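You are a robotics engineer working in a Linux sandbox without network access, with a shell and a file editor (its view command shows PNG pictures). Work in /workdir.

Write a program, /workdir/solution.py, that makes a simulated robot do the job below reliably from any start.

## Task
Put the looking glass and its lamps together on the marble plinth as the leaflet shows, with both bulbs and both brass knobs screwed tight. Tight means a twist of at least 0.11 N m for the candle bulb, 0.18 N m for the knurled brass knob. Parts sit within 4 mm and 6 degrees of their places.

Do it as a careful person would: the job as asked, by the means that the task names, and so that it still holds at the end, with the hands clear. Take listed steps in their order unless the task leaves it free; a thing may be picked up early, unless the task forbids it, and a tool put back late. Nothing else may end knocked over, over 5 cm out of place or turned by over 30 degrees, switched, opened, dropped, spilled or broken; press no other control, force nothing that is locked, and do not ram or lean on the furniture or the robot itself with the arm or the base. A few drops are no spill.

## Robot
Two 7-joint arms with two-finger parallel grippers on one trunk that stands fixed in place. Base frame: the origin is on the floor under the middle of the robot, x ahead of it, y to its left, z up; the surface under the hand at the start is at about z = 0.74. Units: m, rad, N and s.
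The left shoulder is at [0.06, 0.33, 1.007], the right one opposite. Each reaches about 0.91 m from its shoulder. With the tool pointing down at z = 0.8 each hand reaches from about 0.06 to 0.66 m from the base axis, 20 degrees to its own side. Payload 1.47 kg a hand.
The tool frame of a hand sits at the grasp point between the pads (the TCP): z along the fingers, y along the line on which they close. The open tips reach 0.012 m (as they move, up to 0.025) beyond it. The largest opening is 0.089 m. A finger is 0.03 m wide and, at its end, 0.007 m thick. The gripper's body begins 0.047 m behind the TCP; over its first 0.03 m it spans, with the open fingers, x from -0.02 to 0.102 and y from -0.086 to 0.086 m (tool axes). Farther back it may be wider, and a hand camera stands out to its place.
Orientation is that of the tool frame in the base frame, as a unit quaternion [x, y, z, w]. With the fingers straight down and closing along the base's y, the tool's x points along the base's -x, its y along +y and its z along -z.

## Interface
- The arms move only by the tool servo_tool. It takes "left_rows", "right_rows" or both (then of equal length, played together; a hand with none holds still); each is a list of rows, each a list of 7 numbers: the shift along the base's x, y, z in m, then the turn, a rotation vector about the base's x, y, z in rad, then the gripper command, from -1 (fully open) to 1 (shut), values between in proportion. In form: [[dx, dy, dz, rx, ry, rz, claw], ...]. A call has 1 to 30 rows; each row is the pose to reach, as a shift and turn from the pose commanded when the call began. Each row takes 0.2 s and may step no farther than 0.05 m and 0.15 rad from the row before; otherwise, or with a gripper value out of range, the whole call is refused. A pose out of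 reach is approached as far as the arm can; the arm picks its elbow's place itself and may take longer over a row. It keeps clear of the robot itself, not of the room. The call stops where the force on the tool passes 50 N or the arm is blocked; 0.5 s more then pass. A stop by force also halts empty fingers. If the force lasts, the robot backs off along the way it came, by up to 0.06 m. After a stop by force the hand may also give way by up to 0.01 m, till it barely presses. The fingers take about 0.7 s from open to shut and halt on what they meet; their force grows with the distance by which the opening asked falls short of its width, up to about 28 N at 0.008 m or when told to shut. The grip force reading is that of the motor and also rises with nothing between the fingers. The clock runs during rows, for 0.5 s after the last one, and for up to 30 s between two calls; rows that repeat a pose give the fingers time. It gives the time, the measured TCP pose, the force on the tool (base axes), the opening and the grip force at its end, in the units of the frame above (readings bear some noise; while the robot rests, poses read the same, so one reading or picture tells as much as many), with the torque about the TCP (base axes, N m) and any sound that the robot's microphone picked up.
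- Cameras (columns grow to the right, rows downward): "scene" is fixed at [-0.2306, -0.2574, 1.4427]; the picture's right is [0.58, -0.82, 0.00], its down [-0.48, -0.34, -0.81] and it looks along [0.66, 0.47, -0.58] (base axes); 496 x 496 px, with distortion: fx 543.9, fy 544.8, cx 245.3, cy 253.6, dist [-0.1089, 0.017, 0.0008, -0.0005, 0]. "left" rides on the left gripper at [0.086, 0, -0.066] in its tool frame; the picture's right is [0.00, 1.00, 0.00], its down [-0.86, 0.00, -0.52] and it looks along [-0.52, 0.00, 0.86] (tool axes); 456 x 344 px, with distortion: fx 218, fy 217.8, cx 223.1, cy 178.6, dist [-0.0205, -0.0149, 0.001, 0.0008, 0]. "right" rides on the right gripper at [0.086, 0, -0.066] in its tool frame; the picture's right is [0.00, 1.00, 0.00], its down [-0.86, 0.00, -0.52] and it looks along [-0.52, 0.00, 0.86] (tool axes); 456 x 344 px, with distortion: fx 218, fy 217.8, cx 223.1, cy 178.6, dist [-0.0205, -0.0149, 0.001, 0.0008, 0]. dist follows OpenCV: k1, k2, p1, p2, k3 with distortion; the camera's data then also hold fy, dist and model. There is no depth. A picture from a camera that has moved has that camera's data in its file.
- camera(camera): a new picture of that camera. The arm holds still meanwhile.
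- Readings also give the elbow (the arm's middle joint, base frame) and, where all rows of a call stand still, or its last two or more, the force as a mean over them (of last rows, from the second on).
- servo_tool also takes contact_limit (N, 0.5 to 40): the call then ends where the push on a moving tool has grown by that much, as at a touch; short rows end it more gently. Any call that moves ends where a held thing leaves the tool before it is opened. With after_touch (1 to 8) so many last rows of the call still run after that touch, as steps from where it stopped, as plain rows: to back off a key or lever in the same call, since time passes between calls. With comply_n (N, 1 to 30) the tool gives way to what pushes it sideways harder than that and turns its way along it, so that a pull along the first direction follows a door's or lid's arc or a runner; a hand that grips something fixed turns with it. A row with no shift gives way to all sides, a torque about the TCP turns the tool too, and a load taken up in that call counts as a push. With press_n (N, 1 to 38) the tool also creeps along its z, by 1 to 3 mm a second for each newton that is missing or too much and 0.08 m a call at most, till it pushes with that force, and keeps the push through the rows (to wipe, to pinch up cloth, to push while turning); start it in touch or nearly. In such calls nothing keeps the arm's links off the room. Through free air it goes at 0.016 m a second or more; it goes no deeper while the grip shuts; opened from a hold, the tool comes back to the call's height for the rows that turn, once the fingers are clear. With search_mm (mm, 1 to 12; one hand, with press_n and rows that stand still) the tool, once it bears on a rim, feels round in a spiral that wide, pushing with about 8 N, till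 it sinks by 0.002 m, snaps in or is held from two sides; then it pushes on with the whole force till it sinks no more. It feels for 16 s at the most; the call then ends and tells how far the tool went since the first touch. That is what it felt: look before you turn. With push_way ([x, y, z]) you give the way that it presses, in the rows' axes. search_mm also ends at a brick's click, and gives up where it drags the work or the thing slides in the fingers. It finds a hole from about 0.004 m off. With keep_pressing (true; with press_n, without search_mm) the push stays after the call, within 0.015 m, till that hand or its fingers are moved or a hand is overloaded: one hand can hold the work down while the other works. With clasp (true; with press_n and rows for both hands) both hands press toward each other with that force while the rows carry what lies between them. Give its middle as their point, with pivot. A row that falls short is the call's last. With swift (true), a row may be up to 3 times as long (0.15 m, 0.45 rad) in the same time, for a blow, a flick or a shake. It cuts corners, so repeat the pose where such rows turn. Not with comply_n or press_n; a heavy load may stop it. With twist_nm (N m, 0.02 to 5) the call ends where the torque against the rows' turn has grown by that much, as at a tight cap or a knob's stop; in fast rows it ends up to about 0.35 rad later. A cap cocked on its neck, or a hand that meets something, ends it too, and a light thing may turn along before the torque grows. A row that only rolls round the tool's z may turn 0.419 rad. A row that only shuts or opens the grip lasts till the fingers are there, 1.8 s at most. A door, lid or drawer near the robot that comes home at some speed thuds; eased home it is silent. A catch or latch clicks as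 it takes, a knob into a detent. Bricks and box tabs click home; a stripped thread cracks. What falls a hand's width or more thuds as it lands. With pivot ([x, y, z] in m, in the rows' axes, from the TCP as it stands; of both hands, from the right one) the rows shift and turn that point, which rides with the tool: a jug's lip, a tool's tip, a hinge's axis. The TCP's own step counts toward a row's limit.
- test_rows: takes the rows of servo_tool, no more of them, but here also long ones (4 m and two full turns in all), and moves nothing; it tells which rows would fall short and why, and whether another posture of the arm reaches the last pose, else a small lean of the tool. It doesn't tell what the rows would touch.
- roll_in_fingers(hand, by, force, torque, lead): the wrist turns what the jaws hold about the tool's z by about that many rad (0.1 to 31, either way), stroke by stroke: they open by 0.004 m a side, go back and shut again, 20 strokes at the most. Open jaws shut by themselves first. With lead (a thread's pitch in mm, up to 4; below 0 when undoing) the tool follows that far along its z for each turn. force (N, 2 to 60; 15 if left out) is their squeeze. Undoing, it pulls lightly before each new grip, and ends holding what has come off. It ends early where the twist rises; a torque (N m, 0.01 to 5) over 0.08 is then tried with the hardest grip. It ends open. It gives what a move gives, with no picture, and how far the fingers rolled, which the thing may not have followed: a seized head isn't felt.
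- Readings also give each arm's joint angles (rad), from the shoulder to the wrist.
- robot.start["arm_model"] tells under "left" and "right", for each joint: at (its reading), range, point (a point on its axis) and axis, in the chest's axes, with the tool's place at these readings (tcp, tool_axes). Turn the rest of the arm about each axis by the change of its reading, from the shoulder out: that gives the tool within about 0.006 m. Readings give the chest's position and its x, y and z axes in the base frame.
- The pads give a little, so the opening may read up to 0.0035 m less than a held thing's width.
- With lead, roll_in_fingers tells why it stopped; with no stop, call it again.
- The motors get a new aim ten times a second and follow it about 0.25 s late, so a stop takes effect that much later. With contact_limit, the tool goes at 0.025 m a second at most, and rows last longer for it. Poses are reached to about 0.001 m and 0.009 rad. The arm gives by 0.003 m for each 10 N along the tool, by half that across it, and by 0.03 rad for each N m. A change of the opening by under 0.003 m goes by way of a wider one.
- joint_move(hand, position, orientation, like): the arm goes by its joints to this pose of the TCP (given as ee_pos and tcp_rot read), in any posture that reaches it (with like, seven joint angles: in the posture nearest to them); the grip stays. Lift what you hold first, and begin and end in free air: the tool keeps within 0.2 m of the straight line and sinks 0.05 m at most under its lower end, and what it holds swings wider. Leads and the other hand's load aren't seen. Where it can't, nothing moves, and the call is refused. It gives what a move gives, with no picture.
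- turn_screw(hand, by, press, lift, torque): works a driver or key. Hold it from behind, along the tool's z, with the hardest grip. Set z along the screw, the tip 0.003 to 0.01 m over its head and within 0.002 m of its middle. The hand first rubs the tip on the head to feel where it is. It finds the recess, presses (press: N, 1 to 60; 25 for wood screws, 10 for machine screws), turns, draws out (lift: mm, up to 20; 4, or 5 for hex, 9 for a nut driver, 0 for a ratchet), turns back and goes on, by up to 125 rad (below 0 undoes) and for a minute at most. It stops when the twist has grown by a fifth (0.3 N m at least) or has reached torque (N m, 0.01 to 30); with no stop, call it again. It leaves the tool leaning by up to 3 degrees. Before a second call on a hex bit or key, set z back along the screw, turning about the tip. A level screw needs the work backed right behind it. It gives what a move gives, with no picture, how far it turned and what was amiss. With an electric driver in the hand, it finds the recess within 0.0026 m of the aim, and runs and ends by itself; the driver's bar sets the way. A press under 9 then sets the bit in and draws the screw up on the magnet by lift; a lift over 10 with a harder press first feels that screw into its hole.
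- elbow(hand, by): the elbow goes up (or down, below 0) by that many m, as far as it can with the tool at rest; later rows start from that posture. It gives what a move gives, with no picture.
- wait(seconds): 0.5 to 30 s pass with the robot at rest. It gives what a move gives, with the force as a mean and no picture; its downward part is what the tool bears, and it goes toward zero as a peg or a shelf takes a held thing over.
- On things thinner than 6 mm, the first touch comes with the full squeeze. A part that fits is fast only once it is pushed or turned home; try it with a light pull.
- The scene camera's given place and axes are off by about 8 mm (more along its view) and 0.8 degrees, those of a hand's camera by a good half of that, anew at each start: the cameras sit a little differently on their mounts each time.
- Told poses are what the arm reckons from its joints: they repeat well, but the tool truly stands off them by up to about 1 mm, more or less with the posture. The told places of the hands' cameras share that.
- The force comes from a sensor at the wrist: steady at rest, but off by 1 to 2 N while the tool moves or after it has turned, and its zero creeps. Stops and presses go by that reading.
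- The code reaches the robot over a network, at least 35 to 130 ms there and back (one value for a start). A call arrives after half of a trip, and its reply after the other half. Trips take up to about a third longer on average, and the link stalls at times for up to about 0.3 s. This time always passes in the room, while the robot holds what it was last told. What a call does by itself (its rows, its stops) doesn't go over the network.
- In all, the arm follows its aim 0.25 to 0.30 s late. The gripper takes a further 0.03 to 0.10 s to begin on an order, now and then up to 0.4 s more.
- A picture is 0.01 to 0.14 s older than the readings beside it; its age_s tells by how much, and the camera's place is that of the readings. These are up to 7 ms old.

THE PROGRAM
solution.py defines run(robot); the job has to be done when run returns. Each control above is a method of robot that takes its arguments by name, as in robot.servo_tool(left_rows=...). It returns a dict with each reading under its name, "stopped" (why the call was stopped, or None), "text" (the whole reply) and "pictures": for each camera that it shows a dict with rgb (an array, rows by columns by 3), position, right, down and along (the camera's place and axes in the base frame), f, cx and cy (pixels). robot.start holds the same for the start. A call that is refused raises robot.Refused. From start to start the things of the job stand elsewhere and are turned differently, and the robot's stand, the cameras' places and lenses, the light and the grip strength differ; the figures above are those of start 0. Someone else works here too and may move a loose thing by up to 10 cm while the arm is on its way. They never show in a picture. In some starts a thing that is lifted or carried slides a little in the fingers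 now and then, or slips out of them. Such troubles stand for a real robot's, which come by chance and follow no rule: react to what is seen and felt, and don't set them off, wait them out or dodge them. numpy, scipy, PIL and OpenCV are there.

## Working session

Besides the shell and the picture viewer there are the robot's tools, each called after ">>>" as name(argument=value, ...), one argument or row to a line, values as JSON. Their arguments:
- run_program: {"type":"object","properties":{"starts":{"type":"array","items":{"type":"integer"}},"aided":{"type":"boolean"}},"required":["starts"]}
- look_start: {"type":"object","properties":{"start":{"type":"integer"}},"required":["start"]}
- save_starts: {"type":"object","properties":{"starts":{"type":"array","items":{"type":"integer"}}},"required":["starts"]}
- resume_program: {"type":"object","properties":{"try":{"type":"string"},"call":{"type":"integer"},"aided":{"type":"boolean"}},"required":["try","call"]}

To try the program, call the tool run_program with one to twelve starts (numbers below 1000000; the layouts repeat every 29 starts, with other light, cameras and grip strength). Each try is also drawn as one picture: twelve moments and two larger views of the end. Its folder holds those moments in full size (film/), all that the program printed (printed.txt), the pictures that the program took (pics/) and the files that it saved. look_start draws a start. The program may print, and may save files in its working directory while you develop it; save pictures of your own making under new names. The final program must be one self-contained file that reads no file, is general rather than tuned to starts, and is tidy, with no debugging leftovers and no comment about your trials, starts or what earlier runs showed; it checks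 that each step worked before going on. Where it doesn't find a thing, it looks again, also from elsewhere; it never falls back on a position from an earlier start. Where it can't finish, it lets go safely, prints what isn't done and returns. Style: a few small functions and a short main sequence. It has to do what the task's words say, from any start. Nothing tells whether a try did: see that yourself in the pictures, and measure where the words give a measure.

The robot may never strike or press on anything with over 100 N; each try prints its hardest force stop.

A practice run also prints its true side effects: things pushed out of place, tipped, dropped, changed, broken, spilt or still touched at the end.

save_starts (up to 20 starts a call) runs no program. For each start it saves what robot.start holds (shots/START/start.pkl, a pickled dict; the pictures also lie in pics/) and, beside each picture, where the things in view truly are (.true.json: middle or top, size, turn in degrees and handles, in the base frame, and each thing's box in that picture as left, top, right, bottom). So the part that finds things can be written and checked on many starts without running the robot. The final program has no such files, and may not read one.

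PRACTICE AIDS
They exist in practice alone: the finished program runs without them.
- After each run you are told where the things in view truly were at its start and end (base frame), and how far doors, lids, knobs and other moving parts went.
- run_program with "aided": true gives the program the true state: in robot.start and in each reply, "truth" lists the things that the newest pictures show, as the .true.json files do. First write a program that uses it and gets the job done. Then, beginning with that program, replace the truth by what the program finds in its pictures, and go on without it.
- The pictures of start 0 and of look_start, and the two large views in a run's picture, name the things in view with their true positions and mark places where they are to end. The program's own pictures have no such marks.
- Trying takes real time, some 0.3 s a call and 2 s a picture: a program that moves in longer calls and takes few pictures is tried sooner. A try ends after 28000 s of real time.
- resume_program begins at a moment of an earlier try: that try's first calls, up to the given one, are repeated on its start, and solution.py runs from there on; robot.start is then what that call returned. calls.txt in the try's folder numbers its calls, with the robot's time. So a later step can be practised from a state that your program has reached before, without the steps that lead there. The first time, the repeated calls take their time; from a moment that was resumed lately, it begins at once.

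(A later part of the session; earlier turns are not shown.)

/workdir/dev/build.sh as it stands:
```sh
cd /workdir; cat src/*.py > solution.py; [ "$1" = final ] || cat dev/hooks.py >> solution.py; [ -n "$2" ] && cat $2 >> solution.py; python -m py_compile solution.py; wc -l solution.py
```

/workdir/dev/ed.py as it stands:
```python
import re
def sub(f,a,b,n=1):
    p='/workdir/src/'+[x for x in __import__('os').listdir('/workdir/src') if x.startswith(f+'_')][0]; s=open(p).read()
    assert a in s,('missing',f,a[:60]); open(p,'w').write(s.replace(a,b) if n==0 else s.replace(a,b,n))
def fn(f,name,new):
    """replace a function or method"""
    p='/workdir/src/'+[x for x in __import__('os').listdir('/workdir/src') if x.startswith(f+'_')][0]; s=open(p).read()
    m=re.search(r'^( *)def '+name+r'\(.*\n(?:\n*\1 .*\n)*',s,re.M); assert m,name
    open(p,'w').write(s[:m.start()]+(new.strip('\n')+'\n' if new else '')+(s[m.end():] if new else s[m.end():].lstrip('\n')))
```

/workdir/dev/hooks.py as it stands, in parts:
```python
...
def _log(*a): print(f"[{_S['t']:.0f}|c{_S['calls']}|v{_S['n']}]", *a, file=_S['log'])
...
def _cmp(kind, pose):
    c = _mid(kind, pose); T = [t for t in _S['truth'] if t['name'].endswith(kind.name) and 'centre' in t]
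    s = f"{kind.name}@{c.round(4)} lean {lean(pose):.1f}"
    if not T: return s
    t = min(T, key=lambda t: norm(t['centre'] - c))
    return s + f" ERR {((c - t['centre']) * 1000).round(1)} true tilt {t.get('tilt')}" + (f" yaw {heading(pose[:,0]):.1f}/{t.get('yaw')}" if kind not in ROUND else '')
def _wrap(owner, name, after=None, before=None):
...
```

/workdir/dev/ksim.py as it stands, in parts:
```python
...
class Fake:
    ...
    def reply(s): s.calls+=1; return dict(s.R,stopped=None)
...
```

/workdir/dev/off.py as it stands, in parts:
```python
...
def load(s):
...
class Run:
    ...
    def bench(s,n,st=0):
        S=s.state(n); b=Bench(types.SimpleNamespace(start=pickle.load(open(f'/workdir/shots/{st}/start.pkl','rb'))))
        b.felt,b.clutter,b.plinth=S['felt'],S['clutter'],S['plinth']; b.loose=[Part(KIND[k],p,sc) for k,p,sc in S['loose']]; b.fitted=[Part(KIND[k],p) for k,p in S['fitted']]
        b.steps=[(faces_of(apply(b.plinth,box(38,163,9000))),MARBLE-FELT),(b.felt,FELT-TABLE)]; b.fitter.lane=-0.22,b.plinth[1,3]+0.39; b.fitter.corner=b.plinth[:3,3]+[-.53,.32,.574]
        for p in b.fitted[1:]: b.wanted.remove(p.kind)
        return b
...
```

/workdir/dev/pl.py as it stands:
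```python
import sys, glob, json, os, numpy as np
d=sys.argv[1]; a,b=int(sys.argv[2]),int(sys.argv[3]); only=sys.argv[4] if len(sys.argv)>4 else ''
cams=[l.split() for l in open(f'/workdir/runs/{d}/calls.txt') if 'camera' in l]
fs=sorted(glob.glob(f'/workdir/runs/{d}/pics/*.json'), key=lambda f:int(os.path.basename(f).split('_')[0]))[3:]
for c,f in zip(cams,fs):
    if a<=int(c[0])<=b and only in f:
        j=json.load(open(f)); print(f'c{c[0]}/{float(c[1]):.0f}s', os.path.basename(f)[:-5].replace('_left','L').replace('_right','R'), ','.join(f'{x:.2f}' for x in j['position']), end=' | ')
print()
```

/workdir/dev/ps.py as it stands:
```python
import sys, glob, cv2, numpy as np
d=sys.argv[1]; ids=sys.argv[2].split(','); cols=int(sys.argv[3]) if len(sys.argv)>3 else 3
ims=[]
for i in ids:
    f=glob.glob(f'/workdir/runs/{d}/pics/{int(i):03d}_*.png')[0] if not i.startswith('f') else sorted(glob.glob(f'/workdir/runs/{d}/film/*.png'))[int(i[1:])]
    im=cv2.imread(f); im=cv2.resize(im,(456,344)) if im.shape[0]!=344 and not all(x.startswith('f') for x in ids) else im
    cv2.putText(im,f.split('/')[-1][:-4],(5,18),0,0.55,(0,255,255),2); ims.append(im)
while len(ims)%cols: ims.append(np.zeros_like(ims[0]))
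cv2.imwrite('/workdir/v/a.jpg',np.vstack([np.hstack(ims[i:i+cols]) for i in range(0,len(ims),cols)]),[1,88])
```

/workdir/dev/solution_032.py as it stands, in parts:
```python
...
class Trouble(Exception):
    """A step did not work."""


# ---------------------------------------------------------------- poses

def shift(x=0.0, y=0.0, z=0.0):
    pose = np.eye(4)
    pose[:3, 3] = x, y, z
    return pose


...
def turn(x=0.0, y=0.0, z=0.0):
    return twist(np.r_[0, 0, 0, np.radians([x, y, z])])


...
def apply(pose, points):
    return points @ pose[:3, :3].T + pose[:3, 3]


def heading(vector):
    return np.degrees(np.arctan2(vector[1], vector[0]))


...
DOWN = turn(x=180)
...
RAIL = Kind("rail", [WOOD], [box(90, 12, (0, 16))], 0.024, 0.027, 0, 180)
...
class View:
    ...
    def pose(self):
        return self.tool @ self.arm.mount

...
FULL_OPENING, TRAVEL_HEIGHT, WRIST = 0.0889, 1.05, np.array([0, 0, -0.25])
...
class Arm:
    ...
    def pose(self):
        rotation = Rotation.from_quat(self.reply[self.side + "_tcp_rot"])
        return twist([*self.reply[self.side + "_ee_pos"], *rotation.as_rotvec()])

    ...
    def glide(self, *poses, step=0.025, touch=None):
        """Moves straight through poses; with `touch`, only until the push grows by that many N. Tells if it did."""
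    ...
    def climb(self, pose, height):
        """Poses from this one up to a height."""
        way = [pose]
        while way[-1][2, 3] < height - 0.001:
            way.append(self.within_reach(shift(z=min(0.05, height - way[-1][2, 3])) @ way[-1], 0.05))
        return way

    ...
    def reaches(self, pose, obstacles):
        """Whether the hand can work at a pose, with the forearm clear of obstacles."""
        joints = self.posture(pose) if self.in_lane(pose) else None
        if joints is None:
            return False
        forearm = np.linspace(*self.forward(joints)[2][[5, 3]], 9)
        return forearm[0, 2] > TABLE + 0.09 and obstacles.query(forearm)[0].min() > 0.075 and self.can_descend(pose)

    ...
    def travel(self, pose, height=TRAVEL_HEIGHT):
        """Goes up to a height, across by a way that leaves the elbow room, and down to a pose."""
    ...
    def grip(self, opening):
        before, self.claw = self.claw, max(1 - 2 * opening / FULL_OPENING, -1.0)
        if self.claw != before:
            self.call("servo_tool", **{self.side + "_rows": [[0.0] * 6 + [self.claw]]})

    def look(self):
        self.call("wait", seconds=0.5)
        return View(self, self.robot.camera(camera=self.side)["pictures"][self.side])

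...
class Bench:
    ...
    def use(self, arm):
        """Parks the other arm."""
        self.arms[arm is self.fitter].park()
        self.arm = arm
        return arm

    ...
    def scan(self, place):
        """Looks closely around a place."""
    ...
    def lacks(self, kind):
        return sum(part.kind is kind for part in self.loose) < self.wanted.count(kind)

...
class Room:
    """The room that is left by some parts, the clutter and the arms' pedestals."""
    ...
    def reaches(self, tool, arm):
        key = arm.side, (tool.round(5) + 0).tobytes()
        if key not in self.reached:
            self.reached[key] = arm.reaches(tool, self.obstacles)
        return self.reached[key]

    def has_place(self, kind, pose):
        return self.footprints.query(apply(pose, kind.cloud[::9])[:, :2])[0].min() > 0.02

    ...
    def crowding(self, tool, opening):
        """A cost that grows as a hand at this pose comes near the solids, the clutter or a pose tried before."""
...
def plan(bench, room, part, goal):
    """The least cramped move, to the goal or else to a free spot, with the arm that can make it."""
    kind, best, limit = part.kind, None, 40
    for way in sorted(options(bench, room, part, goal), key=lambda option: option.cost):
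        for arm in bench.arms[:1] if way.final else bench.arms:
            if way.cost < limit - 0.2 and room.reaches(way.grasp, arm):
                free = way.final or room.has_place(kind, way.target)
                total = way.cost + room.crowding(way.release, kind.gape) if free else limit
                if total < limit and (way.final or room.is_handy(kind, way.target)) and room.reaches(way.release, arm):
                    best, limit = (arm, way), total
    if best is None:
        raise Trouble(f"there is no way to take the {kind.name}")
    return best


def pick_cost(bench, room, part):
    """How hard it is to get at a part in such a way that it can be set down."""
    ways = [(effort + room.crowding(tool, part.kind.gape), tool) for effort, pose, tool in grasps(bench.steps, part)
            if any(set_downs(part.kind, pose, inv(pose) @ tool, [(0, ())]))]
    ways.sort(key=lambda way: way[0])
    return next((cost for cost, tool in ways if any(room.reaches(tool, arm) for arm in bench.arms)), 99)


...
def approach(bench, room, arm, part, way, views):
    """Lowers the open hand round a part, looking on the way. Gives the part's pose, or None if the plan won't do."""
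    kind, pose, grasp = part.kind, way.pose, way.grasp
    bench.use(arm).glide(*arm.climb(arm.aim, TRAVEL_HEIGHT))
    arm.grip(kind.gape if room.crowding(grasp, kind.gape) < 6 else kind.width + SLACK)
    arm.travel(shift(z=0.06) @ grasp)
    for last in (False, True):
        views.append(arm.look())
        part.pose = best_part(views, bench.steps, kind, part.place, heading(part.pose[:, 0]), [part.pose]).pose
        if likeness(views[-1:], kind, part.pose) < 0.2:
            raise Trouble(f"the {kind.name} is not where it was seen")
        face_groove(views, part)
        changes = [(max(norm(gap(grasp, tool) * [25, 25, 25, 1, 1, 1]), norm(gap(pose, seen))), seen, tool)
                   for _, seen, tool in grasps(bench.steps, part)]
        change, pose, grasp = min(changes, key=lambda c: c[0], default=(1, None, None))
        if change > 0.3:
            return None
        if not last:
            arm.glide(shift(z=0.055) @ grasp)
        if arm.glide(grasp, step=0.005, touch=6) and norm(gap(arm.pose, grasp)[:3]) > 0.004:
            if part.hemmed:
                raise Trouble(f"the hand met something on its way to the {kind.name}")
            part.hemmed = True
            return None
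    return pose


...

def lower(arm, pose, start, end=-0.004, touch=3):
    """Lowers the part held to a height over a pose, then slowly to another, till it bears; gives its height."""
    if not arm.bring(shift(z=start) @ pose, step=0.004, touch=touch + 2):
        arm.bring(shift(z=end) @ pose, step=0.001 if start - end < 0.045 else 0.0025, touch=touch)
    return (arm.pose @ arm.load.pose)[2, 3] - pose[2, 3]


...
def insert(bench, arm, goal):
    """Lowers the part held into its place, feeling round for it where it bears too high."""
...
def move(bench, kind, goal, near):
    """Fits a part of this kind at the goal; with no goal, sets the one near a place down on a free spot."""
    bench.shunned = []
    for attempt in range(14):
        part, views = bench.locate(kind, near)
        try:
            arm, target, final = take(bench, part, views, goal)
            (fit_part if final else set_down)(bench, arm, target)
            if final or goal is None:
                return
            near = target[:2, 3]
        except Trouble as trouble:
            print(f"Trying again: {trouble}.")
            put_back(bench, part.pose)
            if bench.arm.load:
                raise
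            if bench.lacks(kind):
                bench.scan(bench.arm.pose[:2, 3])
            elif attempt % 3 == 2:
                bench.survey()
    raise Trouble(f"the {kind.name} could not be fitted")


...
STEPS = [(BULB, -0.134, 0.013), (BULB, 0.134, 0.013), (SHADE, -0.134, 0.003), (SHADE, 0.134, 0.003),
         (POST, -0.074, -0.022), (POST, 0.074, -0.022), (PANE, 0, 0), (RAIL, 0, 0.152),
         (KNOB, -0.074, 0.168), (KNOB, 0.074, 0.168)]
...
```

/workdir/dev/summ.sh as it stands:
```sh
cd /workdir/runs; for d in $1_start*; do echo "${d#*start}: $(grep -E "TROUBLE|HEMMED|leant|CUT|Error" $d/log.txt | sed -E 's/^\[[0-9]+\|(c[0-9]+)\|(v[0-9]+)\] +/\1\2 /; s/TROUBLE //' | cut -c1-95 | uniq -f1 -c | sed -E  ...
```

```bash
cd /workdir
python - <<'E'
import sys; sys.path.insert(0,'dev')
from ed import *
sub('a','''    """A step did not work."""
''','''    """A step did not work."""


class HemmedIn(Trouble):
    """The fingers cannot get round a part."""
''')
sub('e','raise Trouble(f"there is no way to take','raise HemmedIn(f"there is no way to take')
sub('f','raise Trouble(f"the hand met something','raise HemmedIn(f"the hand met something')
sub('e','''def pick_cost(''','''def strokes(room, part):
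    """Yields (cost, the tool's pose, its stroke) for drawing a part that lies against something sideways off it."""
    axis = part.pose[:3, 0 if part.kind is RAIL else 2]
    if abs(axis[2]) < 0.6 and not room.has_place(part.kind, part.pose):
        for side, lead, yaw in itertools.product((-90, 90), (-0.008, 0, 0.008), (0, 180)):
            top = shift(*apply(part.pose, part.kind.middle)) @ shift(z=part.kind.width / 2) @ turn(z=heading(axis) + side)
            tool, stroke = top @ shift(lead) @ turn(z=yaw) @ DOWN @ shift(z=-0.025), 0.04 * top[:3, 0]
            space = room.footprints.query(part.place + stroke[:2])[0]
            yield room.crowding(tool, 0) + 200 * (lead - space), tool, stroke


def pick_cost(''')
sub('f','''def lower(arm''','''def draw_out(bench, part):
    """Draws a lying part a little into the open, with the shut fingers resting lightly on its top."""
    room = Room(bench, [other for other in bench.parts if other is not part])
    ways = itertools.product(sorted(strokes(room, part), key=lambda way: way[0])[:6], bench.arms)
    for (_, tool, stroke), arm in ways:
        if room.reaches(tool, arm):
            bench.use(arm).glide(*arm.climb(arm.aim, TRAVEL_HEIGHT))
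            arm.grip(0)
            arm.travel(shift(z=0.02) @ tool)
            if arm.glide(shift(z=-0.008) @ tool, step=0.001, touch=2):
                arm.glide(shift(*stroke) @ arm.aim, step=0.002, touch=12)
            arm.glide(shift(z=0.02) @ arm.aim, step=0.002)
            return


def lower(arm''')
sub('f','''            if bench.lacks(kind):
                bench.scan(bench.arm.pose[:2, 3])
''','''            if isinstance(trouble, HemmedIn):
                with suppress(Trouble):
                    draw_out(bench, part)
            if bench.lacks(kind):
                bench.scan(bench.arm.pose[:2, 3])
''')
E
cat > dev/held.py <<'E'

def _peek(arm, tag):
    if arm.load:
        arm.look(); _log('  HELD', tag, _cmp(arm.load.kind, arm.pose @ arm.load.pose), 'w', arm.opening, 'F', arm.reply[arm.side+'_force'])
_wrap(Bench, 'carry', lambda r, _, b, arm, pose: _peek(arm, 'carried'), lambda b, arm, pose: _peek(arm, 'lifted'))
_wrap(_G, 'lower', lambda r, _, arm, *a, **k: _peek(arm, 'lowered'))
def _gone(r, p, arm):
    arm.look(); _log('  LETGO', _cmp(*p))
_wrap(Arm, 'let_go', _gone, lambda arm: (arm.load.kind, arm.pose @ arm.load.pose))
_wrap(_G, 'draw_out', before=lambda b, p: _log('  DRAW OUT', _cmp(p.kind, p.pose)))
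E
cat > dev/bulbs.py <<'E'

del STEPS[2:]
E
cat dev/held.py dev/bulbs.py > dev/x.py; sh dev/build.sh dev dev/x.py
```

```text
1358 solution.py
```

>>> run_program(
  starts=[210,209,129,5,148,208],
  aided=true,
)

```text
start 210: the program ran to its end; ended at 689 s after 349 calls; force stops 0; side effects: none; picture: runs/033_start210/film.png
truly, at the start (base frame, m): frosted lamp shade middle [0.545, -0.103, 0.805], turned -136.0 degrees; grooved post middle [0.375, 0.468, 0.758], turned -90.0 degrees; frosted lamp shade middle [0.408, -0.235, 0.805], turned 23.0 degrees; grooved post middle [0.375, 0.398, 0.758], turned -90.0 degrees; two-sided mirror pane middle [0.535, 0.403, 0.823], turned -90.0 degrees; top rail middle [0.298, 0.248, 0.756], turned -99.0 degrees; candle bulb middle [0.221, 0.12, 0.786], turned 129.0 degrees; knurled brass knob middle [0.389, 0.249, 0.762], turned 121.0 degrees; candle bulb middle [0.315, -0.235, 0.794], turned 14.0 degrees; knurled brass knob middle [0.382, -0.332, 0.754], turned -121.0 degrees; marble plinth middle [0.465, 0.118, 0.778], turned -90.0 degrees; green felt board middle [0.405, 0.118, 0.756], turned -90.0 degrees; looking glass leaflet middle [0.742, 0.102, 0.873], turned -101.0 degrees; pink t-shirt middle [0.684, -0.406, 0.781], its own corners (two of the hem, then the upper outer ends) [[0.765, -0.409, 0.745], [0.679, -0.429, 0.746], [0.664, -0.324, 0.755], [0.742, -0.465, 0.75]], the middle of its top edge [0.589, -0.352, 0.745], 16% lying open
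truly, at the end (base frame, m): frosted lamp shade middle [0.545, -0.103, 0.805], turned -136.0 degrees; grooved post middle [0.375, 0.468, 0.758], turned -90.0 degrees; frosted lamp shade middle [0.408, -0.235, 0.805], turned 23.0 degrees; grooved post middle [0.375, 0.398, 0.758], turned -90.0 degrees; two-sided mirror pane middle [0.535, 0.403, 0.823], turned -90.0 degrees; top rail middle [0.298, 0.248, 0.756], turned -99.0 degrees; candle bulb middle [0.463, 0.252, 0.836], turned -145.0 degrees; knurled brass knob middle [0.3, 0.01, 0.762], turned -75.0 degrees; candle bulb middle [0.465, -0.016, 0.836], turned 60.0 degrees; knurled brass knob middle [0.382, -0.332, 0.754], turned -121.0 degrees; pink t-shirt middle [0.684, -0.406, 0.781], its own corners (two of the hem, then the upper outer ends) [[0.765, -0.409, 0.745], [0.679, -0.429, 0.746], [0.664, -0.324, 0.755], [0.742, -0.465, 0.75]], the middle of its top edge [0.589, -0.352, 0.745], 16% lying open; small washing tub middle [0.69, -0.402, 0.785], turned 90.0 degrees

start 209: the program ran to its end; ended at 632 s after 297 calls; force stops 0; side effects: none; picture: runs/033_start209/film.png
truly, at the start (base frame, m): frosted lamp shade middle [0.264, 0.027, 0.805], turned -49.0 degrees; grooved post middle [0.375, 0.568, 0.758], turned -90.0 degrees; frosted lamp shade middle [0.409, -0.273, 0.766], turned 9.0 degrees; grooved post middle [0.375, 0.498, 0.758], turned -90.0 degrees; two-sided mirror pane middle [0.535, 0.503, 0.823], turned -90.0 degrees; top rail middle [0.254, 0.212, 0.756], turned 77.0 degrees; candle bulb middle [0.32, -0.199, 0.756], turned 17.0 degrees; knurled brass knob middle [0.446, 0.429, 0.762], turned 18.0 degrees; candle bulb middle [0.464, -0.027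, 0.794], turned -133.0 degrees; knurled brass knob middle [0.624, 0.213, 0.755], turned 71.0 degrees; marble plinth middle [0.465, 0.218, 0.778], turned -90.0 degrees; green felt board middle [0.405, 0.218, 0.756], turned -90.0 degrees; looking glass leaflet middle [0.734, 0.22, 0.873], turned -94.0 degrees
truly, at the end (base frame, m): frosted lamp shade middle [0.264, 0.027, 0.805], turned -49.0 degrees; grooved post middle [0.375, 0.568, 0.758], turned -90.0 degrees; frosted lamp shade middle [0.409, -0.273, 0.766], turned 9.0 degrees; grooved post middle [0.375, 0.498, 0.758], turned -90.0 degrees; two-sided mirror pane middle [0.535, 0.503, 0.823], turned -90.0 degrees; top rail middle [0.254, 0.212, 0.756], turned 77.0 degrees; candle bulb middle [0.465, 0.352, 0.837], turned -71.0 degrees; knurled brass knob middle [0.446, 0.429, 0.762], turned 18.0 degrees; candle bulb middle [0.465, 0.084, 0.836], turned 173.0 degrees; knurled brass knob middle [0.624, 0.213, 0.755], turned 71.0 degrees; pink t-shirt middle [0.684, -0.306, 0.781], its own corners (two of the hem, then the upper outer ends) [[0.765, -0.31, 0.745], [0.679, -0.329, 0.746], [0.663, -0.224, 0.755], [0.742, -0.365, 0.75]], the middle of its top edge [0.589, -0.253, 0.745], 16% lying open; small washing tub middle [0.69, -0.302, 0.785], turned 90.0 degrees; looking glass leaflet middle [0.734, 0.22, 0.873], turned -94.0 degrees; marble plinth middle [0.465, 0.218, 0.778], turned -90.0 degrees

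start 129: the program ran to its end; ended at 552 s after 239 calls; force stops 0; side effects: none; picture: runs/033_start129/film.png
truly, at the start (base frame, m): frosted lamp shade middle [0.595, -0.313, 0.797], turned 80.0 degrees; grooved post middle [0.525, 0.518, 0.758], turned -90.0 degrees; frosted lamp shade middle [0.601, -0.162, 0.805], turned 111.0 degrees; grooved post middle [0.525, 0.448, 0.758], turned -90.0 degrees; two-sided mirror pane middle [0.685, 0.453, 0.823], turned -90.0 degrees; top rail middle [0.508, 0.226, 0.756], turned 100.0 degrees; candle bulb middle [0.729, -0.174, 0.786], turned 118.0 degrees; knurled brass knob middle [0.373, 0.315, 0.754], turned 74.0 degrees; candle bulb middle [0.417, -0.125, 0.794], turned 178.0 degrees; knurled brass knob middle [0.534, -0.129, 0.762], turned -87.0 degrees; green felt board middle [0.555, 0.168, 0.756], turned -90.0 degrees; marble plinth middle [0.615, 0.168, 0.778], turned -90.0 degrees
truly, at the end (base frame, m): frosted lamp shade middle [0.595, -0.313, 0.797], turned 80.0 degrees; grooved post middle [0.525, 0.518, 0.758], turned -90.0 degrees; frosted lamp shade middle [0.601, -0.162, 0.805], turned 111.0 degrees; grooved post middle [0.525, 0.448, 0.758], turned -90.0 degrees; two-sided mirror pane middle [0.685, 0.453, 0.823], turned -90.0 degrees; top rail middle [0.508, 0.226, 0.756], turned 100.0 degrees; candle bulb middle [0.615, 0.034, 0.837], turned -43.0 degrees; knurled brass knob middle [0.373, 0.315, 0.754], turned 74.0 degrees; candle bulb middle [0.614, 0.302, 0.837], turned 13.0 degrees; knurled brass knob middle [0.534, -0.129, 0.762], turned -87.0 degrees; pink t-shirt middle [0.834, -0.356, 0.781], its own corners (two of the hem, then the upper outer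 ends) [[0.915, -0.359, 0.745], [0.829, -0.379, 0.746], [0.814, -0.274, 0.755], [0.892, -0.415, 0.75]], the middle of its top edge [0.739, -0.302, 0.745], 16% lying open; small washing tub middle [0.84, -0.352, 0.785], turned 90.0 degrees; marble plinth middle [0.615, 0.168, 0.778], turned -90.0 degrees

start 5: the program ran to its end; ended at 644 s after 297 calls; force stops 0; side effects: none; picture: runs/033_start5/film.png
truly, at the start (base frame, m): frosted lamp shade middle [0.543, -0.122, 0.805], turned 165.0 degrees; grooved post middle [0.425, 0.518, 0.758], turned -90.0 degrees; frosted lamp shade middle [0.377, 0.066, 0.805], turned -56.0 degrees; grooved post middle [0.425, 0.448, 0.758], turned -90.0 degrees; two-sided mirror pane middle [0.585, 0.453, 0.823], turned -90.0 degrees; top rail middle [0.341, 0.335, 0.756], turned 4.0 degrees; candle bulb middle [0.48, -0.267, 0.757], turned 28.0 degrees; knurled brass knob middle [0.463, 0.379, 0.762], turned 36.0 degrees; candle bulb middle [0.281, 0.032, 0.786], turned -73.0 degrees; knurled brass knob middle [0.302, 0.192, 0.762], turned 6.0 degrees; marble plinth middle [0.515, 0.168, 0.778], turned -90.0 degrees; green felt board middle [0.455, 0.168, 0.756], turned -90.0 degrees; looking glass leaflet middle [0.748, 0.056, 0.873], turned -87.0 degrees
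truly, at the end (base frame, m): frosted lamp shade middle [0.543, -0.122, 0.805], turned 165.0 degrees; grooved post middle [0.425, 0.518, 0.758], turned -90.0 degrees; frosted lamp shade middle [0.377, 0.066, 0.805], turned -56.0 degrees; grooved post middle [0.425, 0.448, 0.758], turned -90.0 degrees; two-sided mirror pane middle [0.585, 0.453, 0.823], turned -90.0 degrees; top rail middle [0.341, 0.335, 0.756], turned 4.0 degrees; candle bulb middle [0.515, 0.302, 0.837], turned 129.0 degrees; knurled brass knob middle [0.463, 0.379, 0.762], turned 36.0 degrees; candle bulb middle [0.515, 0.034, 0.837], turned 5.0 degrees; knurled brass knob middle [0.302, 0.192, 0.762], turned 6.0 degrees; pink t-shirt middle [0.734, -0.356, 0.781], its own corners (two of the hem, then the upper outer ends) [[0.815, -0.359, 0.745], [0.729, -0.379, 0.746], [0.714, -0.274, 0.755], [0.792, -0.415, 0.75]], the middle of its top edge [0.639, -0.302, 0.745], 16% lying open; small washing tub middle [0.74, -0.352, 0.785], turned 90.0 degrees; marble plinth middle [0.515, 0.168, 0.778], turned -90.0 degrees

start 148: the program ran to its end; ended at 780 s after 410 calls; force stops 0; side effects: none; picture: runs/033_start148/film.png
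truly, at the start (base frame, m): frosted lamp shade middle [0.514, -0.304, 0.766], turned 172.0 degrees; grooved post middle [0.525, 0.518, 0.758], turned -90.0 degrees; frosted lamp shade middle [0.621, -0.113, 0.805], turned -117.0 degrees; grooved post middle [0.525, 0.448, 0.758], turned -90.0 degrees; two-sided mirror pane middle [0.685, 0.453, 0.823], turned -90.0 degrees; top rail middle [0.461, 0.16, 0.756], turned -35.0 degrees; candle bulb middle [0.695, 0.153, 0.794], turned -107.0 degrees; knurled brass knob middle [0.492, 0.026, 0.762], turned -132.0 degrees; candle bulb middle [0.743, -0.106, 0.758], turned -78.0 degrees; knurled brass knob middle [0.504, -0.111, 0.762], turned 154.0 degrees; green felt board middle [0.555, 0.168, 0.756], turned -90.0 degrees; marble plinth middle [0.615, 0.168, 0.778], turned -90.0 degrees
truly, at the end (base frame, m): frosted lamp shade middle [0.514, -0.304, 0.766], turned 172.0 degrees; grooved post middle [0.525, 0.518, 0.758], turned -90.0 degrees; frosted lamp shade middle [0.621, -0.113, 0.805], turned -117.0 degrees; grooved post middle [0.525, 0.448, 0.758], turned -90.0 degrees; two-sided mirror pane middle [0.685, 0.453, 0.823], turned -90.0 degrees; top rail middle [0.461, 0.16, 0.756], turned -35.0 degrees; candle bulb middle [0.615, 0.034, 0.837], turned 136.0 degrees; knurled brass knob middle [0.492, 0.026, 0.762], turned -132.0 degrees; candle bulb middle [0.615, 0.302, 0.836], turned 120.0 degrees; knurled brass knob middle [0.504, -0.111, 0.762], turned 154.0 degrees; pink t-shirt middle [0.834, -0.356, 0.781], its own corners (two of the hem, then the upper outer ends) [[0.915, -0.359, 0.745], [0.829, -0.379, 0.746], [0.814, -0.274, 0.755], [0.892, -0.415, 0.75]], the middle of its top edge [0.739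, -0.302, 0.745], 16% lying open; small washing tub middle [0.84, -0.352, 0.785], turned 90.0 degrees; marble plinth middle [0.615, 0.168, 0.778], turned -90.0 degrees; looking glass leaflet middle [0.872, 0.214, 0.873], turned -90.0 degrees

start 208: the program ran to its end; ended at 551 s after 237 calls; force stops 0; side effects: none; picture: runs/033_start208/film.png
truly, at the start (base frame, m): frosted lamp shade middle [0.543, -0.122, 0.805], turned 165.0 degrees; grooved post middle [0.425, 0.518, 0.758], turned -90.0 degrees; frosted lamp shade middle [0.377, 0.066, 0.805], turned -56.0 degrees; grooved post middle [0.425, 0.448, 0.758], turned -90.0 degrees; two-sided mirror pane middle [0.585, 0.453, 0.823], turned -90.0 degrees; top rail middle [0.341, 0.335, 0.756], turned 4.0 degrees; candle bulb middle [0.48, -0.267, 0.757], turned 28.0 degrees; knurled brass knob middle [0.463, 0.379, 0.762], turned 36.0 degrees; candle bulb middle [0.281, 0.032, 0.786], turned -73.0 degrees; knurled brass knob middle [0.302, 0.192, 0.762], turned 6.0 degrees; marble plinth middle [0.515, 0.168, 0.778], turned -90.0 degrees; green felt board middle [0.455, 0.168, 0.756], turned -90.0 degrees; looking glass leaflet middle [0.748, 0.056, 0.873], turned -87.0 degrees; pink t-shirt middle [0.734, -0.356, 0.781], its own corners (two of the hem, then the upper outer ends) [[0.815, -0.359, 0.745], [0.729, -0.379, 0.746], [0.714, -0.274, 0.755], [0.792, -0.415, 0.75]], the middle of its top edge [0.639, -0.302, 0.745], 16% lying open; small washing tub middle [0.74, -0.352, 0.785], turned 90.0 degrees
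truly, at the end (base frame, m): frosted lamp shade middle [0.543, -0.122, 0.805], turned 165.0 degrees; grooved post middle [0.425, 0.518, 0.758], turned -90.0 degrees; frosted lamp shade middle [0.377, 0.066, 0.805], turned -56.0 degrees; grooved post middle [0.425, 0.448, 0.758], turned -90.0 degrees; two-sided mirror pane middle [0.585, 0.453, 0.823], turned -90.0 degrees; top rail middle [0.341, 0.335, 0.756], turned 4.0 degrees; candle bulb middle [0.514, 0.302, 0.837], turned -50.0 degrees; knurled brass knob middle [0.463, 0.379, 0.762], turned 36.0 degrees; candle bulb middle [0.515, 0.034, 0.837], turned -161.0 degrees; knurled brass knob middle [0.302, 0.192, 0.762], turned 6.0 degrees; pink t-shirt middle [0.734, -0.356, 0.781], its own corners (two of the hem, then the upper outer ends) [[0.815, -0.359, 0.745], [0.729, -0.379, 0.746], [0.714, -0.274, 0.755], [0.792, -0.415, 0.75]], the middle of its top edge [0.639, -0.302, 0.745], 16% lying open; small washing tub middle [0.74, -0.352, 0.785], turned 90.0 degrees; marble plinth middle [0.514, 0.168, 0.778], turned -90.0 degrees
```

```bash
cd /workdir; for s in 210 209 129 5 148 208; do echo "== $s"; grep -E "HELD|LETGO|TROUBLE|DRAW|screw|approach|confirm" runs/033_start$s/log.txt | grep -v knob | sed -E 's/bulb@\[[^]]*\]//; s/ +/ /g; s/^\[[0-9]+\|/[/' | cut -c1-125; done
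```

```text
== 210
[c124|v34] approach lean 0.0 ERR [-0.2 -0.1 0. ] true tilt 0 like [0.86, 0.7]
[c128|v35] HELD lifted lean 0.0 ERR [-0.2 0. 0. ] true tilt 0 w 0.0346 F [-0.1, -0.2, -0.1]
[c133|v36] HELD carried lean 0.2 ERR [ 0.3 0.1 -0.2] true tilt 0 w 0.0346 F [-0.2, -0.1, 0.2]
[c137|v37] HELD lowered lean 0.2 ERR [ 0.2 -0.2 0.1] true tilt 0 w 0.0346 F [-0.3, -0.1, 0.1]
[c141|v38] LETGO lean 0.2 ERR [ 0.2 -0.2 0.1] true tilt 0
[c168|v44] approach lean 0.0 ERR [0.4 0. 0. ] true tilt 0 like [0.78, 0.58]
[c172|v45] HELD lifted lean 0.1 ERR [ 0.1 -0.3 0.3] true tilt 0 w 0.0346 F [-0.2, 0.4, -0.4]
[c177|v46] HELD carried lean 0.1 ERR [ 0.2 0. -0.2] true tilt 0 w 0.0346 F [-1.3, 0.0, -0.8]
[c181|v47] HELD lowered lean 0.2 ERR [ 0.5 -0.1 0.2] true tilt 0 w 0.0346 F [-0.2, -0.1, -0.2]
[c183|v47] screw -> True dz -7.7
[c188|v49] confirm 0.57 [-0.3 -0.7 0. ] goal lean 0.0 ERR [ 0. -0.1 1. ] true tilt 0
[c262|v65] approach lean 0.0 ERR [ 0.4 -0.6 0. ] true tilt 0 like [0.82, 0.68]
[c266|v66] HELD lifted lean 0.0 ERR [0.2 0. 0.5] true tilt 0 w 0.0346 F [-0.1, 0.0, -0.3]
[c271|v67] HELD carried lean 0.2 ERR [-0.2 -0.1 0.3] true tilt 0 w 0.0346 F [0.1, 0.1, 0.0]
[c275|v68] HELD lowered lean 0.2 ERR [-0.1 0.1 0.3] true tilt 0 w 0.0338 F [0.0, -0.4, 0.0]
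[c279|v69] LETGO lean 0.2 ERR [-0.1 0.1 0.3] true tilt 0
[c306|v75] approach lean 0.0 ERR [0.1 0.1 0. ] true tilt 0 like [0.7, 0.63]
[c310|v76] HELD lifted lean 0.2 ERR [ 0.2 -0. -0.4] true tilt 0 w 0.0338 F [-0.1, 0.2, -0.4]
[c315|v77] HELD carried lean 0.1 ERR [ 0.1 0.1 -0.1] true tilt 4 w 0.0338 F [-0.4, -0.2, -0.5]
[c319|v78] HELD lowered lean 0.0 ERR [ 0.6 -0.5 -0.3] true tilt 4 w 0.0338 F [-0.5, -0.6, 0.3]
[c324|v79] HELD lowered lean 0.2 ERR [ 0.6 -1. -0.4] true tilt 4 w 0.0338 F [-1.6, -1.7, 0.5]
[c329|v80] HELD lowered lean 0.2 ERR [ 0. -0.4 -0. ] true tilt 4 w 0.0338 F [1.2, -2.2, 0.6]
[c334|v81] HELD lowered lean 0.1 ERR [ 0.6 -0.7 -0.3] true tilt 4 w 0.0338 F [0.0, 0.0, 0.2]
[c339|v82] HELD lowered lean 0.3 ERR [ 0.1 -0.2 -0.5] true tilt 0 w 0.0338 F [-0.9, 1.1, -0.3]
[c342|v82] screw -> True dz -10.3
[c347|v84] confirm 0.71 [-1.5 -1.3 0. ] goal lean 0.0 ERR [ 2. -0.1 1. ] true tilt 0
== 209
[c123|v34] approach lean 0.0 ERR [-1.8 -1.1 0. ] true tilt 0 like [0.84, 0.71]
[c127|v35] HELD lifted lean 0.0 ERR [-2.1 -0.9 -0.3] true tilt 0 w 0.034 F [0.0, -0.2, -0.3]
[c132|v36] HELD carried lean 0.1 ERR [-1.4 -0.5 -0.6] true tilt 6 w 0.034 F [-0.4, -0.3, -0.2]
[c136|v37] HELD lowered lean 0.1 ERR [-1.4 -0.9 -1.1] true tilt 6 w 0.034 F [0.2, 0.0, -0.1]
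[c141|v38] HELD lowered lean 0.1 ERR [-2. -0.7 -0.9] true tilt 6 w 0.034 F [0.1, 0.5, 0.2]
[c146|v39] HELD lowered lean 0.1 ERR [-1.5 -1.3 -1.2] true tilt 6 w 0.034 F [0.4, 0.1, 0.6]
[c151|v40] HELD lowered lean 0.1 ERR [-1.4 -1.3 -1.1] true tilt 6 w 0.034 F [-0.5, 0.1, 0.6]
[c156|v41] HELD lowered lean 0.1 ERR [-1.3 -1.1 -0.9] true tilt 6 w 0.034 F [-0.1, 0.5, 0.3]
[c161|v42] HELD lowered lean 0.2 ERR [-1.5 -1.6 -0.6] true tilt 6 w 0.034 F [0.0, 1.2, 0.3]
[c166|v43] HELD lowered lean 0.1 ERR [-1.4 -1.3 -0.7] true tilt 6 w 0.034 F [0.0, -0.2, 0.5]
[c171|v44] HELD lowered lean 0.1 ERR [-1.7 -1.3 -0.5] true tilt 6 w 0.034 F [0.0, 0.1, 0.3]
[c176|v45] HELD lowered lean 0.1 ERR [-1.7 -1.3 -0.9] true tilt 6 w 0.034 F [-0.2, 0.1, 0.3]
[c181|v46] HELD lowered lean 0.1 ERR [-1.6 -0.8 -0.5] true tilt 6 w 0.034 F [-0.5, 0.1, 0.2]
[c186|v47] HELD lowered lean 0.2 ERR [-1.3 -0.8 -0.7] true tilt 5 w 0.034 F [0.0, 0.6, -0.3]
[c189|v47] screw -> True dz -8.8
[c194|v49] confirm 0.43 [ 0.3 -1.3 0. ] goal lean 0.0 ERR [-1.5 -1.3 1. ] true tilt 0
[c220|v55] approach lean 76.8 ERR [-0.1 0.3 0.4] true tilt 78 like [0.73, 0.82]
[c224|v56] HELD lifted lean 76.8 ERR [ 0.8 0.1 -0.7] true tilt 78 w 0.034 F [0.1, -0.1, -0.2]
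[c229|v57] HELD carried lean 0.0 ERR [-0.3 0.8 0.2] true tilt 1 w 0.034 F [-0.3, 0.0, -0.1]
[c233|v58] HELD lowered lean 0.0 ERR [-0.8 0.3 0.2] true tilt 1 w 0.034 F [-0.2, -0.1, 0.3]
[c237|v59] LETGO lean 0.0 ERR [-0.8 1.3 0.2] true tilt 0
[c264|v65] approach lean 0.0 ERR [ 0.2 -0. 0. ] true tilt 0 like [0.47, 0.48]
[c268|v66] HELD lifted lean 0.3 ERR [0.4 0.1 0.3] true tilt 0 w 0.0344 F [0.0, 0.3, -0.4]
[c273|v67] HELD carried lean 0.1 ERR [-2.4 -1.9 0.8] true tilt 0 w 0.0344 F [0.2, 0.4, -0.3]
[c277|v68] HELD lowered lean 0.1 ERR [-2.4 -1.9 0.2] true tilt 1 w 0.0344 F [-0.2, -0.1, -0.4]
[c282|v69] HELD lowered lean 0.1 ERR [-2.2 -2.2 0.4] true tilt 1 w 0.0344 F [0.1, -0.1, 0.1]
[c287|v70] HELD lowered lean 0.1 ERR [-2.5 -2.2 0.4] true tilt 0 w 0.0344 F [-2.0, -2.1, 0.7]
[c290|v70] screw -> True dz -8.7
[c295|v72] confirm 0.72 [ 0.7 -0.7 0. ] goal lean 0.0 ERR [-0.5 -1.3 0. ] true tilt 0
== 129
[c125|v34] approach lean 0.0 ERR [-1.1 0.6 0. ] true tilt 0 like [0.88, 0.82]
[c129|v35] HELD lifted lean 0.1 ERR [-1.4 0.5 -0.3] true tilt 0 w 0.034 F [0.0, 0.1, -0.2]
[c134|v36] HELD carried lean 0.0 ERR [-2.2 0.4 -0.2] true tilt 0 w 0.034 F [-0.1, 0.0, -0.1]
[c138|v37] HELD lowered lean 0.1 ERR [-1.9 0.4 -0.1] true tilt 0 w 0.034 F [-0.2, -0.1, 0.3]
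[c142|v38] LETGO lean 0.1 ERR [-1.9 0.4 -0.1] true tilt 0
[c169|v44] approach lean 0.0 ERR [ 0.5 -0.3 0. ] true tilt 0 like [0.72, 0.62]
[c173|v45] HELD lifted lean 0.0 ERR [ 0.9 0.3 -0.3] true tilt 0 w 0.0344 F [-0.1, -0.3, -0.6]
[c178|v46] HELD carried lean 0.1 ERR [-0.4 0.3 -0.5] true tilt 0 w 0.0344 F [0.0, 0.2, 0.0]
[c182|v47] HELD lowered lean 0.1 ERR [-0.1 -0. 0. ] true tilt 0 w 0.0344 F [-0.2, -0.1, -0.1]
[c185|v47] screw -> True dz -6.8
[c190|v49] confirm 0.80 [ 0.9 -0.2 0. ] goal lean 0.0 ERR [0.5 0.3 0. ] true tilt 0
[c217|v55] approach lean 0.0 ERR [-0.2 0.5 0. ] true tilt 0 like [0.78, 0.67]
[c221|v56] HELD lifted lean 0.0 ERR [-0.2 -1.2 -0.5] true tilt 0 w 0.0344 F [0.4, 0.4, -0.5]
[c226|v57] HELD carried lean 0.2 ERR [ 1.1 0.9 -0.1] true tilt 1 w 0.0344 F [-0.7, 0.4, -0.2]
[c230|v58] HELD lowered lean 0.2 ERR [ 1. 0.9 -0.2] true tilt 0 w 0.0344 F [-0.7, 2.8, 0.4]
[c232|v58] screw -> True dz -7.9
[c237|v60] confirm 0.71 [-1. -0.5 0. ] goal lean 0.0 ERR [1.2 0.3 0. ] true tilt 0
== 5
[c123|v34] approach lean 0.0 ERR [-0.2 1. 0. ] true tilt 0 like [0.82, 0.74]
[c127|v35] HELD lifted lean 0.0 ERR [0.2 0.1 0.1] true tilt 0 w 0.0343 F [0.0, 0.1, -0.3]
[c132|v36] HELD carried lean 0.2 ERR [-0.3 0.6 0.4] true tilt 0 w 0.0343 F [0.0, 0.0, -0.2]
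[c136|v37] HELD lowered lean 0.2 ERR [-0.4 0.8 -0.2] true tilt 0 w 0.0343 F [-0.1, -0.3, 0.0]
[c139|v37] screw -> True dz -6.3
[c144|v39] confirm 0.68 [ 0.9 -0.6 0. ] goal lean 0.0 ERR [-0.5 0.7 0. ] true tilt 0
[c170|v45] approach lean 95.5 ERR [-0. -0. 1.2] true tilt 95 like [0.81, 0.83]
[c174|v46] HELD lifted lean 95.5 ERR [-0.2 -0. 0.2] true tilt 95 w 0.0341 F [0.0, -0.1, -0.4]
[c179|v47] HELD carried lean 0.2 ERR [-0.2 -0.5 0.6] true tilt 3 w 0.0341 F [0.3, 0.2, -0.6]
[c183|v48] HELD lowered lean 0.2 ERR [-0.1 -0.2 1.3] true tilt 3 w 0.0341 F [0.0, 0.0, 0.2]
[c187|v49] LETGO lean 0.2 ERR [ 7.9 -0.2 1.3] true tilt 12
[c229|v59] approach lean 95.6 ERR [-0.1 0.8 0.2] true tilt 95 like [0.8, 0.79]
[c233|v60] HELD lifted lean 95.6 ERR [-0.6 0.2 0.5] true tilt 95 w 0.0343 F [-0.1, -0.1, -0.2]
[c238|v61] HELD carried lean 0.2 ERR [ 0.2 -0.4 -0.7] true tilt 1 w 0.0343 F [0.0, 0.3, -0.6]
[c242|v62] HELD lowered lean 0.1 ERR [ 0.3 0.2 -0.2] true tilt 1 w 0.0343 F [0.1, 0.1, 0.3]
[c246|v63] LETGO lean 0.1 ERR [ 0.3 0.2 -0.2] true tilt 0
[c274|v69] approach lean 0.0 ERR [0.5 1.2 0. ] true tilt 0 like [0.86, 0.69]
[c278|v70] HELD lifted lean 0.0 ERR [-0. 0.7 -0.4] true tilt 0 w 0.0343 F [-0.1, 0.2, 0.2]
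[c283|v71] HELD carried lean 0.0 ERR [-0.3 0.3 0.1] true tilt 0 w 0.0343 F [-0.4, 0.3, -0.4]
[c287|v72] HELD lowered lean 0.0 ERR [-0.9 1. 0.2] true tilt 0 w 0.0343 F [0.2, -0.3, -0.1]
[c290|v72] screw -> True dz -7.2
[c295|v74] confirm 0.74 [ 0.6 -0.2 0. ] goal lean 0.0 ERR [-1. 0.7 0. ] true tilt 0
== 148
[c120|v34] approach lean 0.0 ERR [-0.1 -0.1 0. ] true tilt 0 like [0.79, 0.6]
[c124|v35] HELD lifted lean 0.0 ERR [-0. -0.6 0.1] true tilt 0 w 0.0344 F [0.0, -0.4, -0.4]
[c129|v36] HELD carried lean 0.2 ERR [-0.2 -0.1 0.2] true tilt 0 w 0.0344 F [-0.1, -0.8, 0.0]
[c133|v37] HELD lowered lean 0.2 ERR [-0.2 -0.3 0.2] true tilt 0 w 0.0344 F [-0.1, -0.1, 0.1]
[c136|v37] screw -> True dz -7.2
[c141|v39] confirm 0.72 [ 1. -0.6 0. ] goal lean 0.0 ERR [-0.5 0. 0. ] true tilt 0
[c166|v45] approach lean 92.8 ERR [-2.8 -0. 0.1] true tilt 95 like [0.73, 0.83]
[c170|v46] HELD lifted lean 92.8 ERR [-2.7 0.2 0.6] true tilt 95 w 0.034 F [-0.1, 0.3, -0.3]
[c175|v47] HELD carried lean 89.9 ERR [-3.2 -1.3 0.4] true tilt 92 w 0.034 F [0.1, 0.4, -0.3]
[c179|v48] HELD lowered lean 89.9 ERR [-3.2 -0.5 0.7] true tilt 92 w 0.034 F [0.1, 0.1, -0.1]
[c183|v49] LETGO lean 89.9 ERR [-4.2 -1.5 0.7] true tilt 95
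[c210|v55] approach lean 95.6 ERR [-0.5 -0.4 0.7] true tilt 95 like [0.78, 0.54]
[c214|v56] HELD lifted lean 95.6 ERR [-0.7 0.5 1. ] true tilt 95 w 0.034 F [-0.2, -0.3, 0.1]
[c219|v57] HELD carried lean 90.0 ERR [-0.5 -0.1 0.3] true tilt 90 w 0.034 F [0.2, -0.9, 0.3]
[c223|v58] HELD lowered lean 90.0 ERR [ 0. -0.2 0.6] true tilt 90 w 0.034 F [0.0, 0.0, 0.4]
[c227|v59] LETGO lean 90.0 ERR [ 0. -2.2 -0.4] true tilt 95
[c254|v65] approach lean 95.1 ERR [-0.3 -0.3 0.1] true tilt 95 like [0.83, 0.74]
[c258|v66] HELD lifted lean 95.1 ERR [ 0.3 -0. 1. ] true tilt 95 w 0.034 F [-0.1, 0.4, 0.0]
[c263|v67] HELD carried lean 89.8 ERR [-0.1 -1.2 1.2] true tilt 90 w 0.034 F [-0.3, -0.5, 0.4]
[c267|v68] HELD lowered lean 89.8 ERR [-0.3 -0.6 1. ] true tilt 90 w 0.034 F [0.1, 0.4, 0.3]
[c271|v69] LETGO lean 89.8 ERR [-1.3 -0.6 0. ] true tilt 95
[c298|v75] approach lean 95.0 ERR [ 0. -0. 0.2] true tilt 95 like [0.86, 0.87]
[c302|v76] HELD lifted lean 95.0 ERR [-0.6 -0. 0.6] true tilt 95 w 0.034 F [-0.3, 0.1, -0.6]
[c307|v77] HELD carried lean 90.2 ERR [-3.6 2.1 -0.8] true tilt 90 w 0.034 F [0.2, 1.1, -0.9]
[c311|v78] HELD lowered lean 90.2 ERR [-3.2 2.4 -0.9] true tilt 90 w 0.034 F [0.3, -0.1, 0.0]
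[c315|v79] LETGO lean 90.2 ERR [-2.2 1.4 -1.9] true tilt 95
[c342|v85] approach lean 95.5 ERR [ 0.1 0.1 -0. ] true tilt 95 like [0.85, 0.47]
[c346|v86] HELD lifted lean 95.6 ERR [ 0.6 -0.5 1. ] true tilt 95 w 0.034 F [0.0, -0.2, -0.2]
[c352|v87] HELD carried lean 0.1 ERR [-0.1 -0.6 -0.6] true tilt 1 w 0.034 F [-1.8, -0.9, 1.3]
[c356|v88] HELD lowered lean 0.1 ERR [-0. -0.5 -0.3] true tilt 1 w 0.034 F [0.1, -0.1, 0.3]
[c360|v89] LETGO lean 0.1 ERR [-1. -1.5 -0.3] true tilt 0
[c388|v95] approach lean 0.0 ERR [-0.9 -0.4 0. ] true tilt 0 like [0.81, 0.79]
[c392|v96] HELD lifted lean 0.2 ERR [ 0.2 -0.7 0.7] true tilt 0 w 0.034 F [0.2, -0.1, -0.6]
[c397|v97] HELD carried lean 0.1 ERR [-0.5 0. 0.2] true tilt 0 w 0.034 F [0.2, -0.7, 0.0]
[c401|v98] HELD lowered lean 0.2 ERR [ 0.1 -0. 0.1] true tilt 0 w 0.034 F [-0.1, 0.5, 0.4]
[c403|v98] screw -> True dz -6.8
[c408|v100] confirm 0.75 [-0.7 -0.2 0. ] goal lean 0.0 ERR [-0.4 0. 1. ] true tilt 0
== 208
[c123|v34] approach lean 0.0 ERR [0.1 0.2 0. ] true tilt 0 like [0.78, 0.68]
[c127|v35] HELD lifted lean 0.0 ERR [-0.6 0. 0. ] true tilt 0 w 0.0345 F [0.3, 0.2, -0.6]
[c132|v36] HELD carried lean 0.1 ERR [-0. -0.7 0.3] true tilt 0 w 0.0345 F [0.6, -5.8, 0.6]
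[c136|v37] HELD lowered lean 0.1 ERR [-0.5 -0.1 0.2] true tilt 0 w 0.0345 F [0.0, -0.1, -0.5]
[c138|v37] screw -> True dz -6.9
[c143|v39] confirm 0.72 [ 0.9 -0.1 0. ] goal lean 0.0 ERR [-0.4 0.1 0. ] true tilt 0
[c169|v45] approach lean 95.3 ERR [0.3 0.4 1. ] true tilt 95 like [0.83, 0.82]
[c173|v46] HELD lifted lean 95.3 ERR [0.2 0.7 0.8] true tilt 95 w 0.034 F [0.0, 0.0, -0.3]
[c178|v47] HELD carried lean 0.2 ERR [-0.2 -0.3 -0.6] true tilt 0 w 0.034 F [0.5, -0.2, -0.6]
[c182|v48] HELD lowered lean 0.2 ERR [-0.4 -0.5 -1. ] true tilt 0 w 0.034 F [-0.1, 0.0, 0.1]
[c186|v49] LETGO lean 0.2 ERR [-0.4 -0.5 -1. ] true tilt 0
[c214|v55] approach lean 0.0 ERR [-0.1 0.3 0. ] true tilt 0 like [0.82, 0.67]
[c218|v56] HELD lifted lean 0.0 ERR [-0.7 0.4 0. ] true tilt 0 w 0.0345 F [0.0, 0.0, -0.1]
[c223|v57] HELD carried lean 0.2 ERR [-0.1 -0.7 0.3] true tilt 0 w 0.0345 F [0.5, -8.3, 1.3]
[c227|v58] HELD lowered lean 0.2 ERR [ 0.6 -0.4 0.2] true tilt 0 w 0.0345 F [-1.4, 0.2, 1.0]
[c230|v58] screw -> True dz -8.4
[c235|v60] confirm 0.67 [ 0.1 -0.4 0. ] goal lean 0.0 ERR [0.8 0.1 0. ] true tilt 0
```

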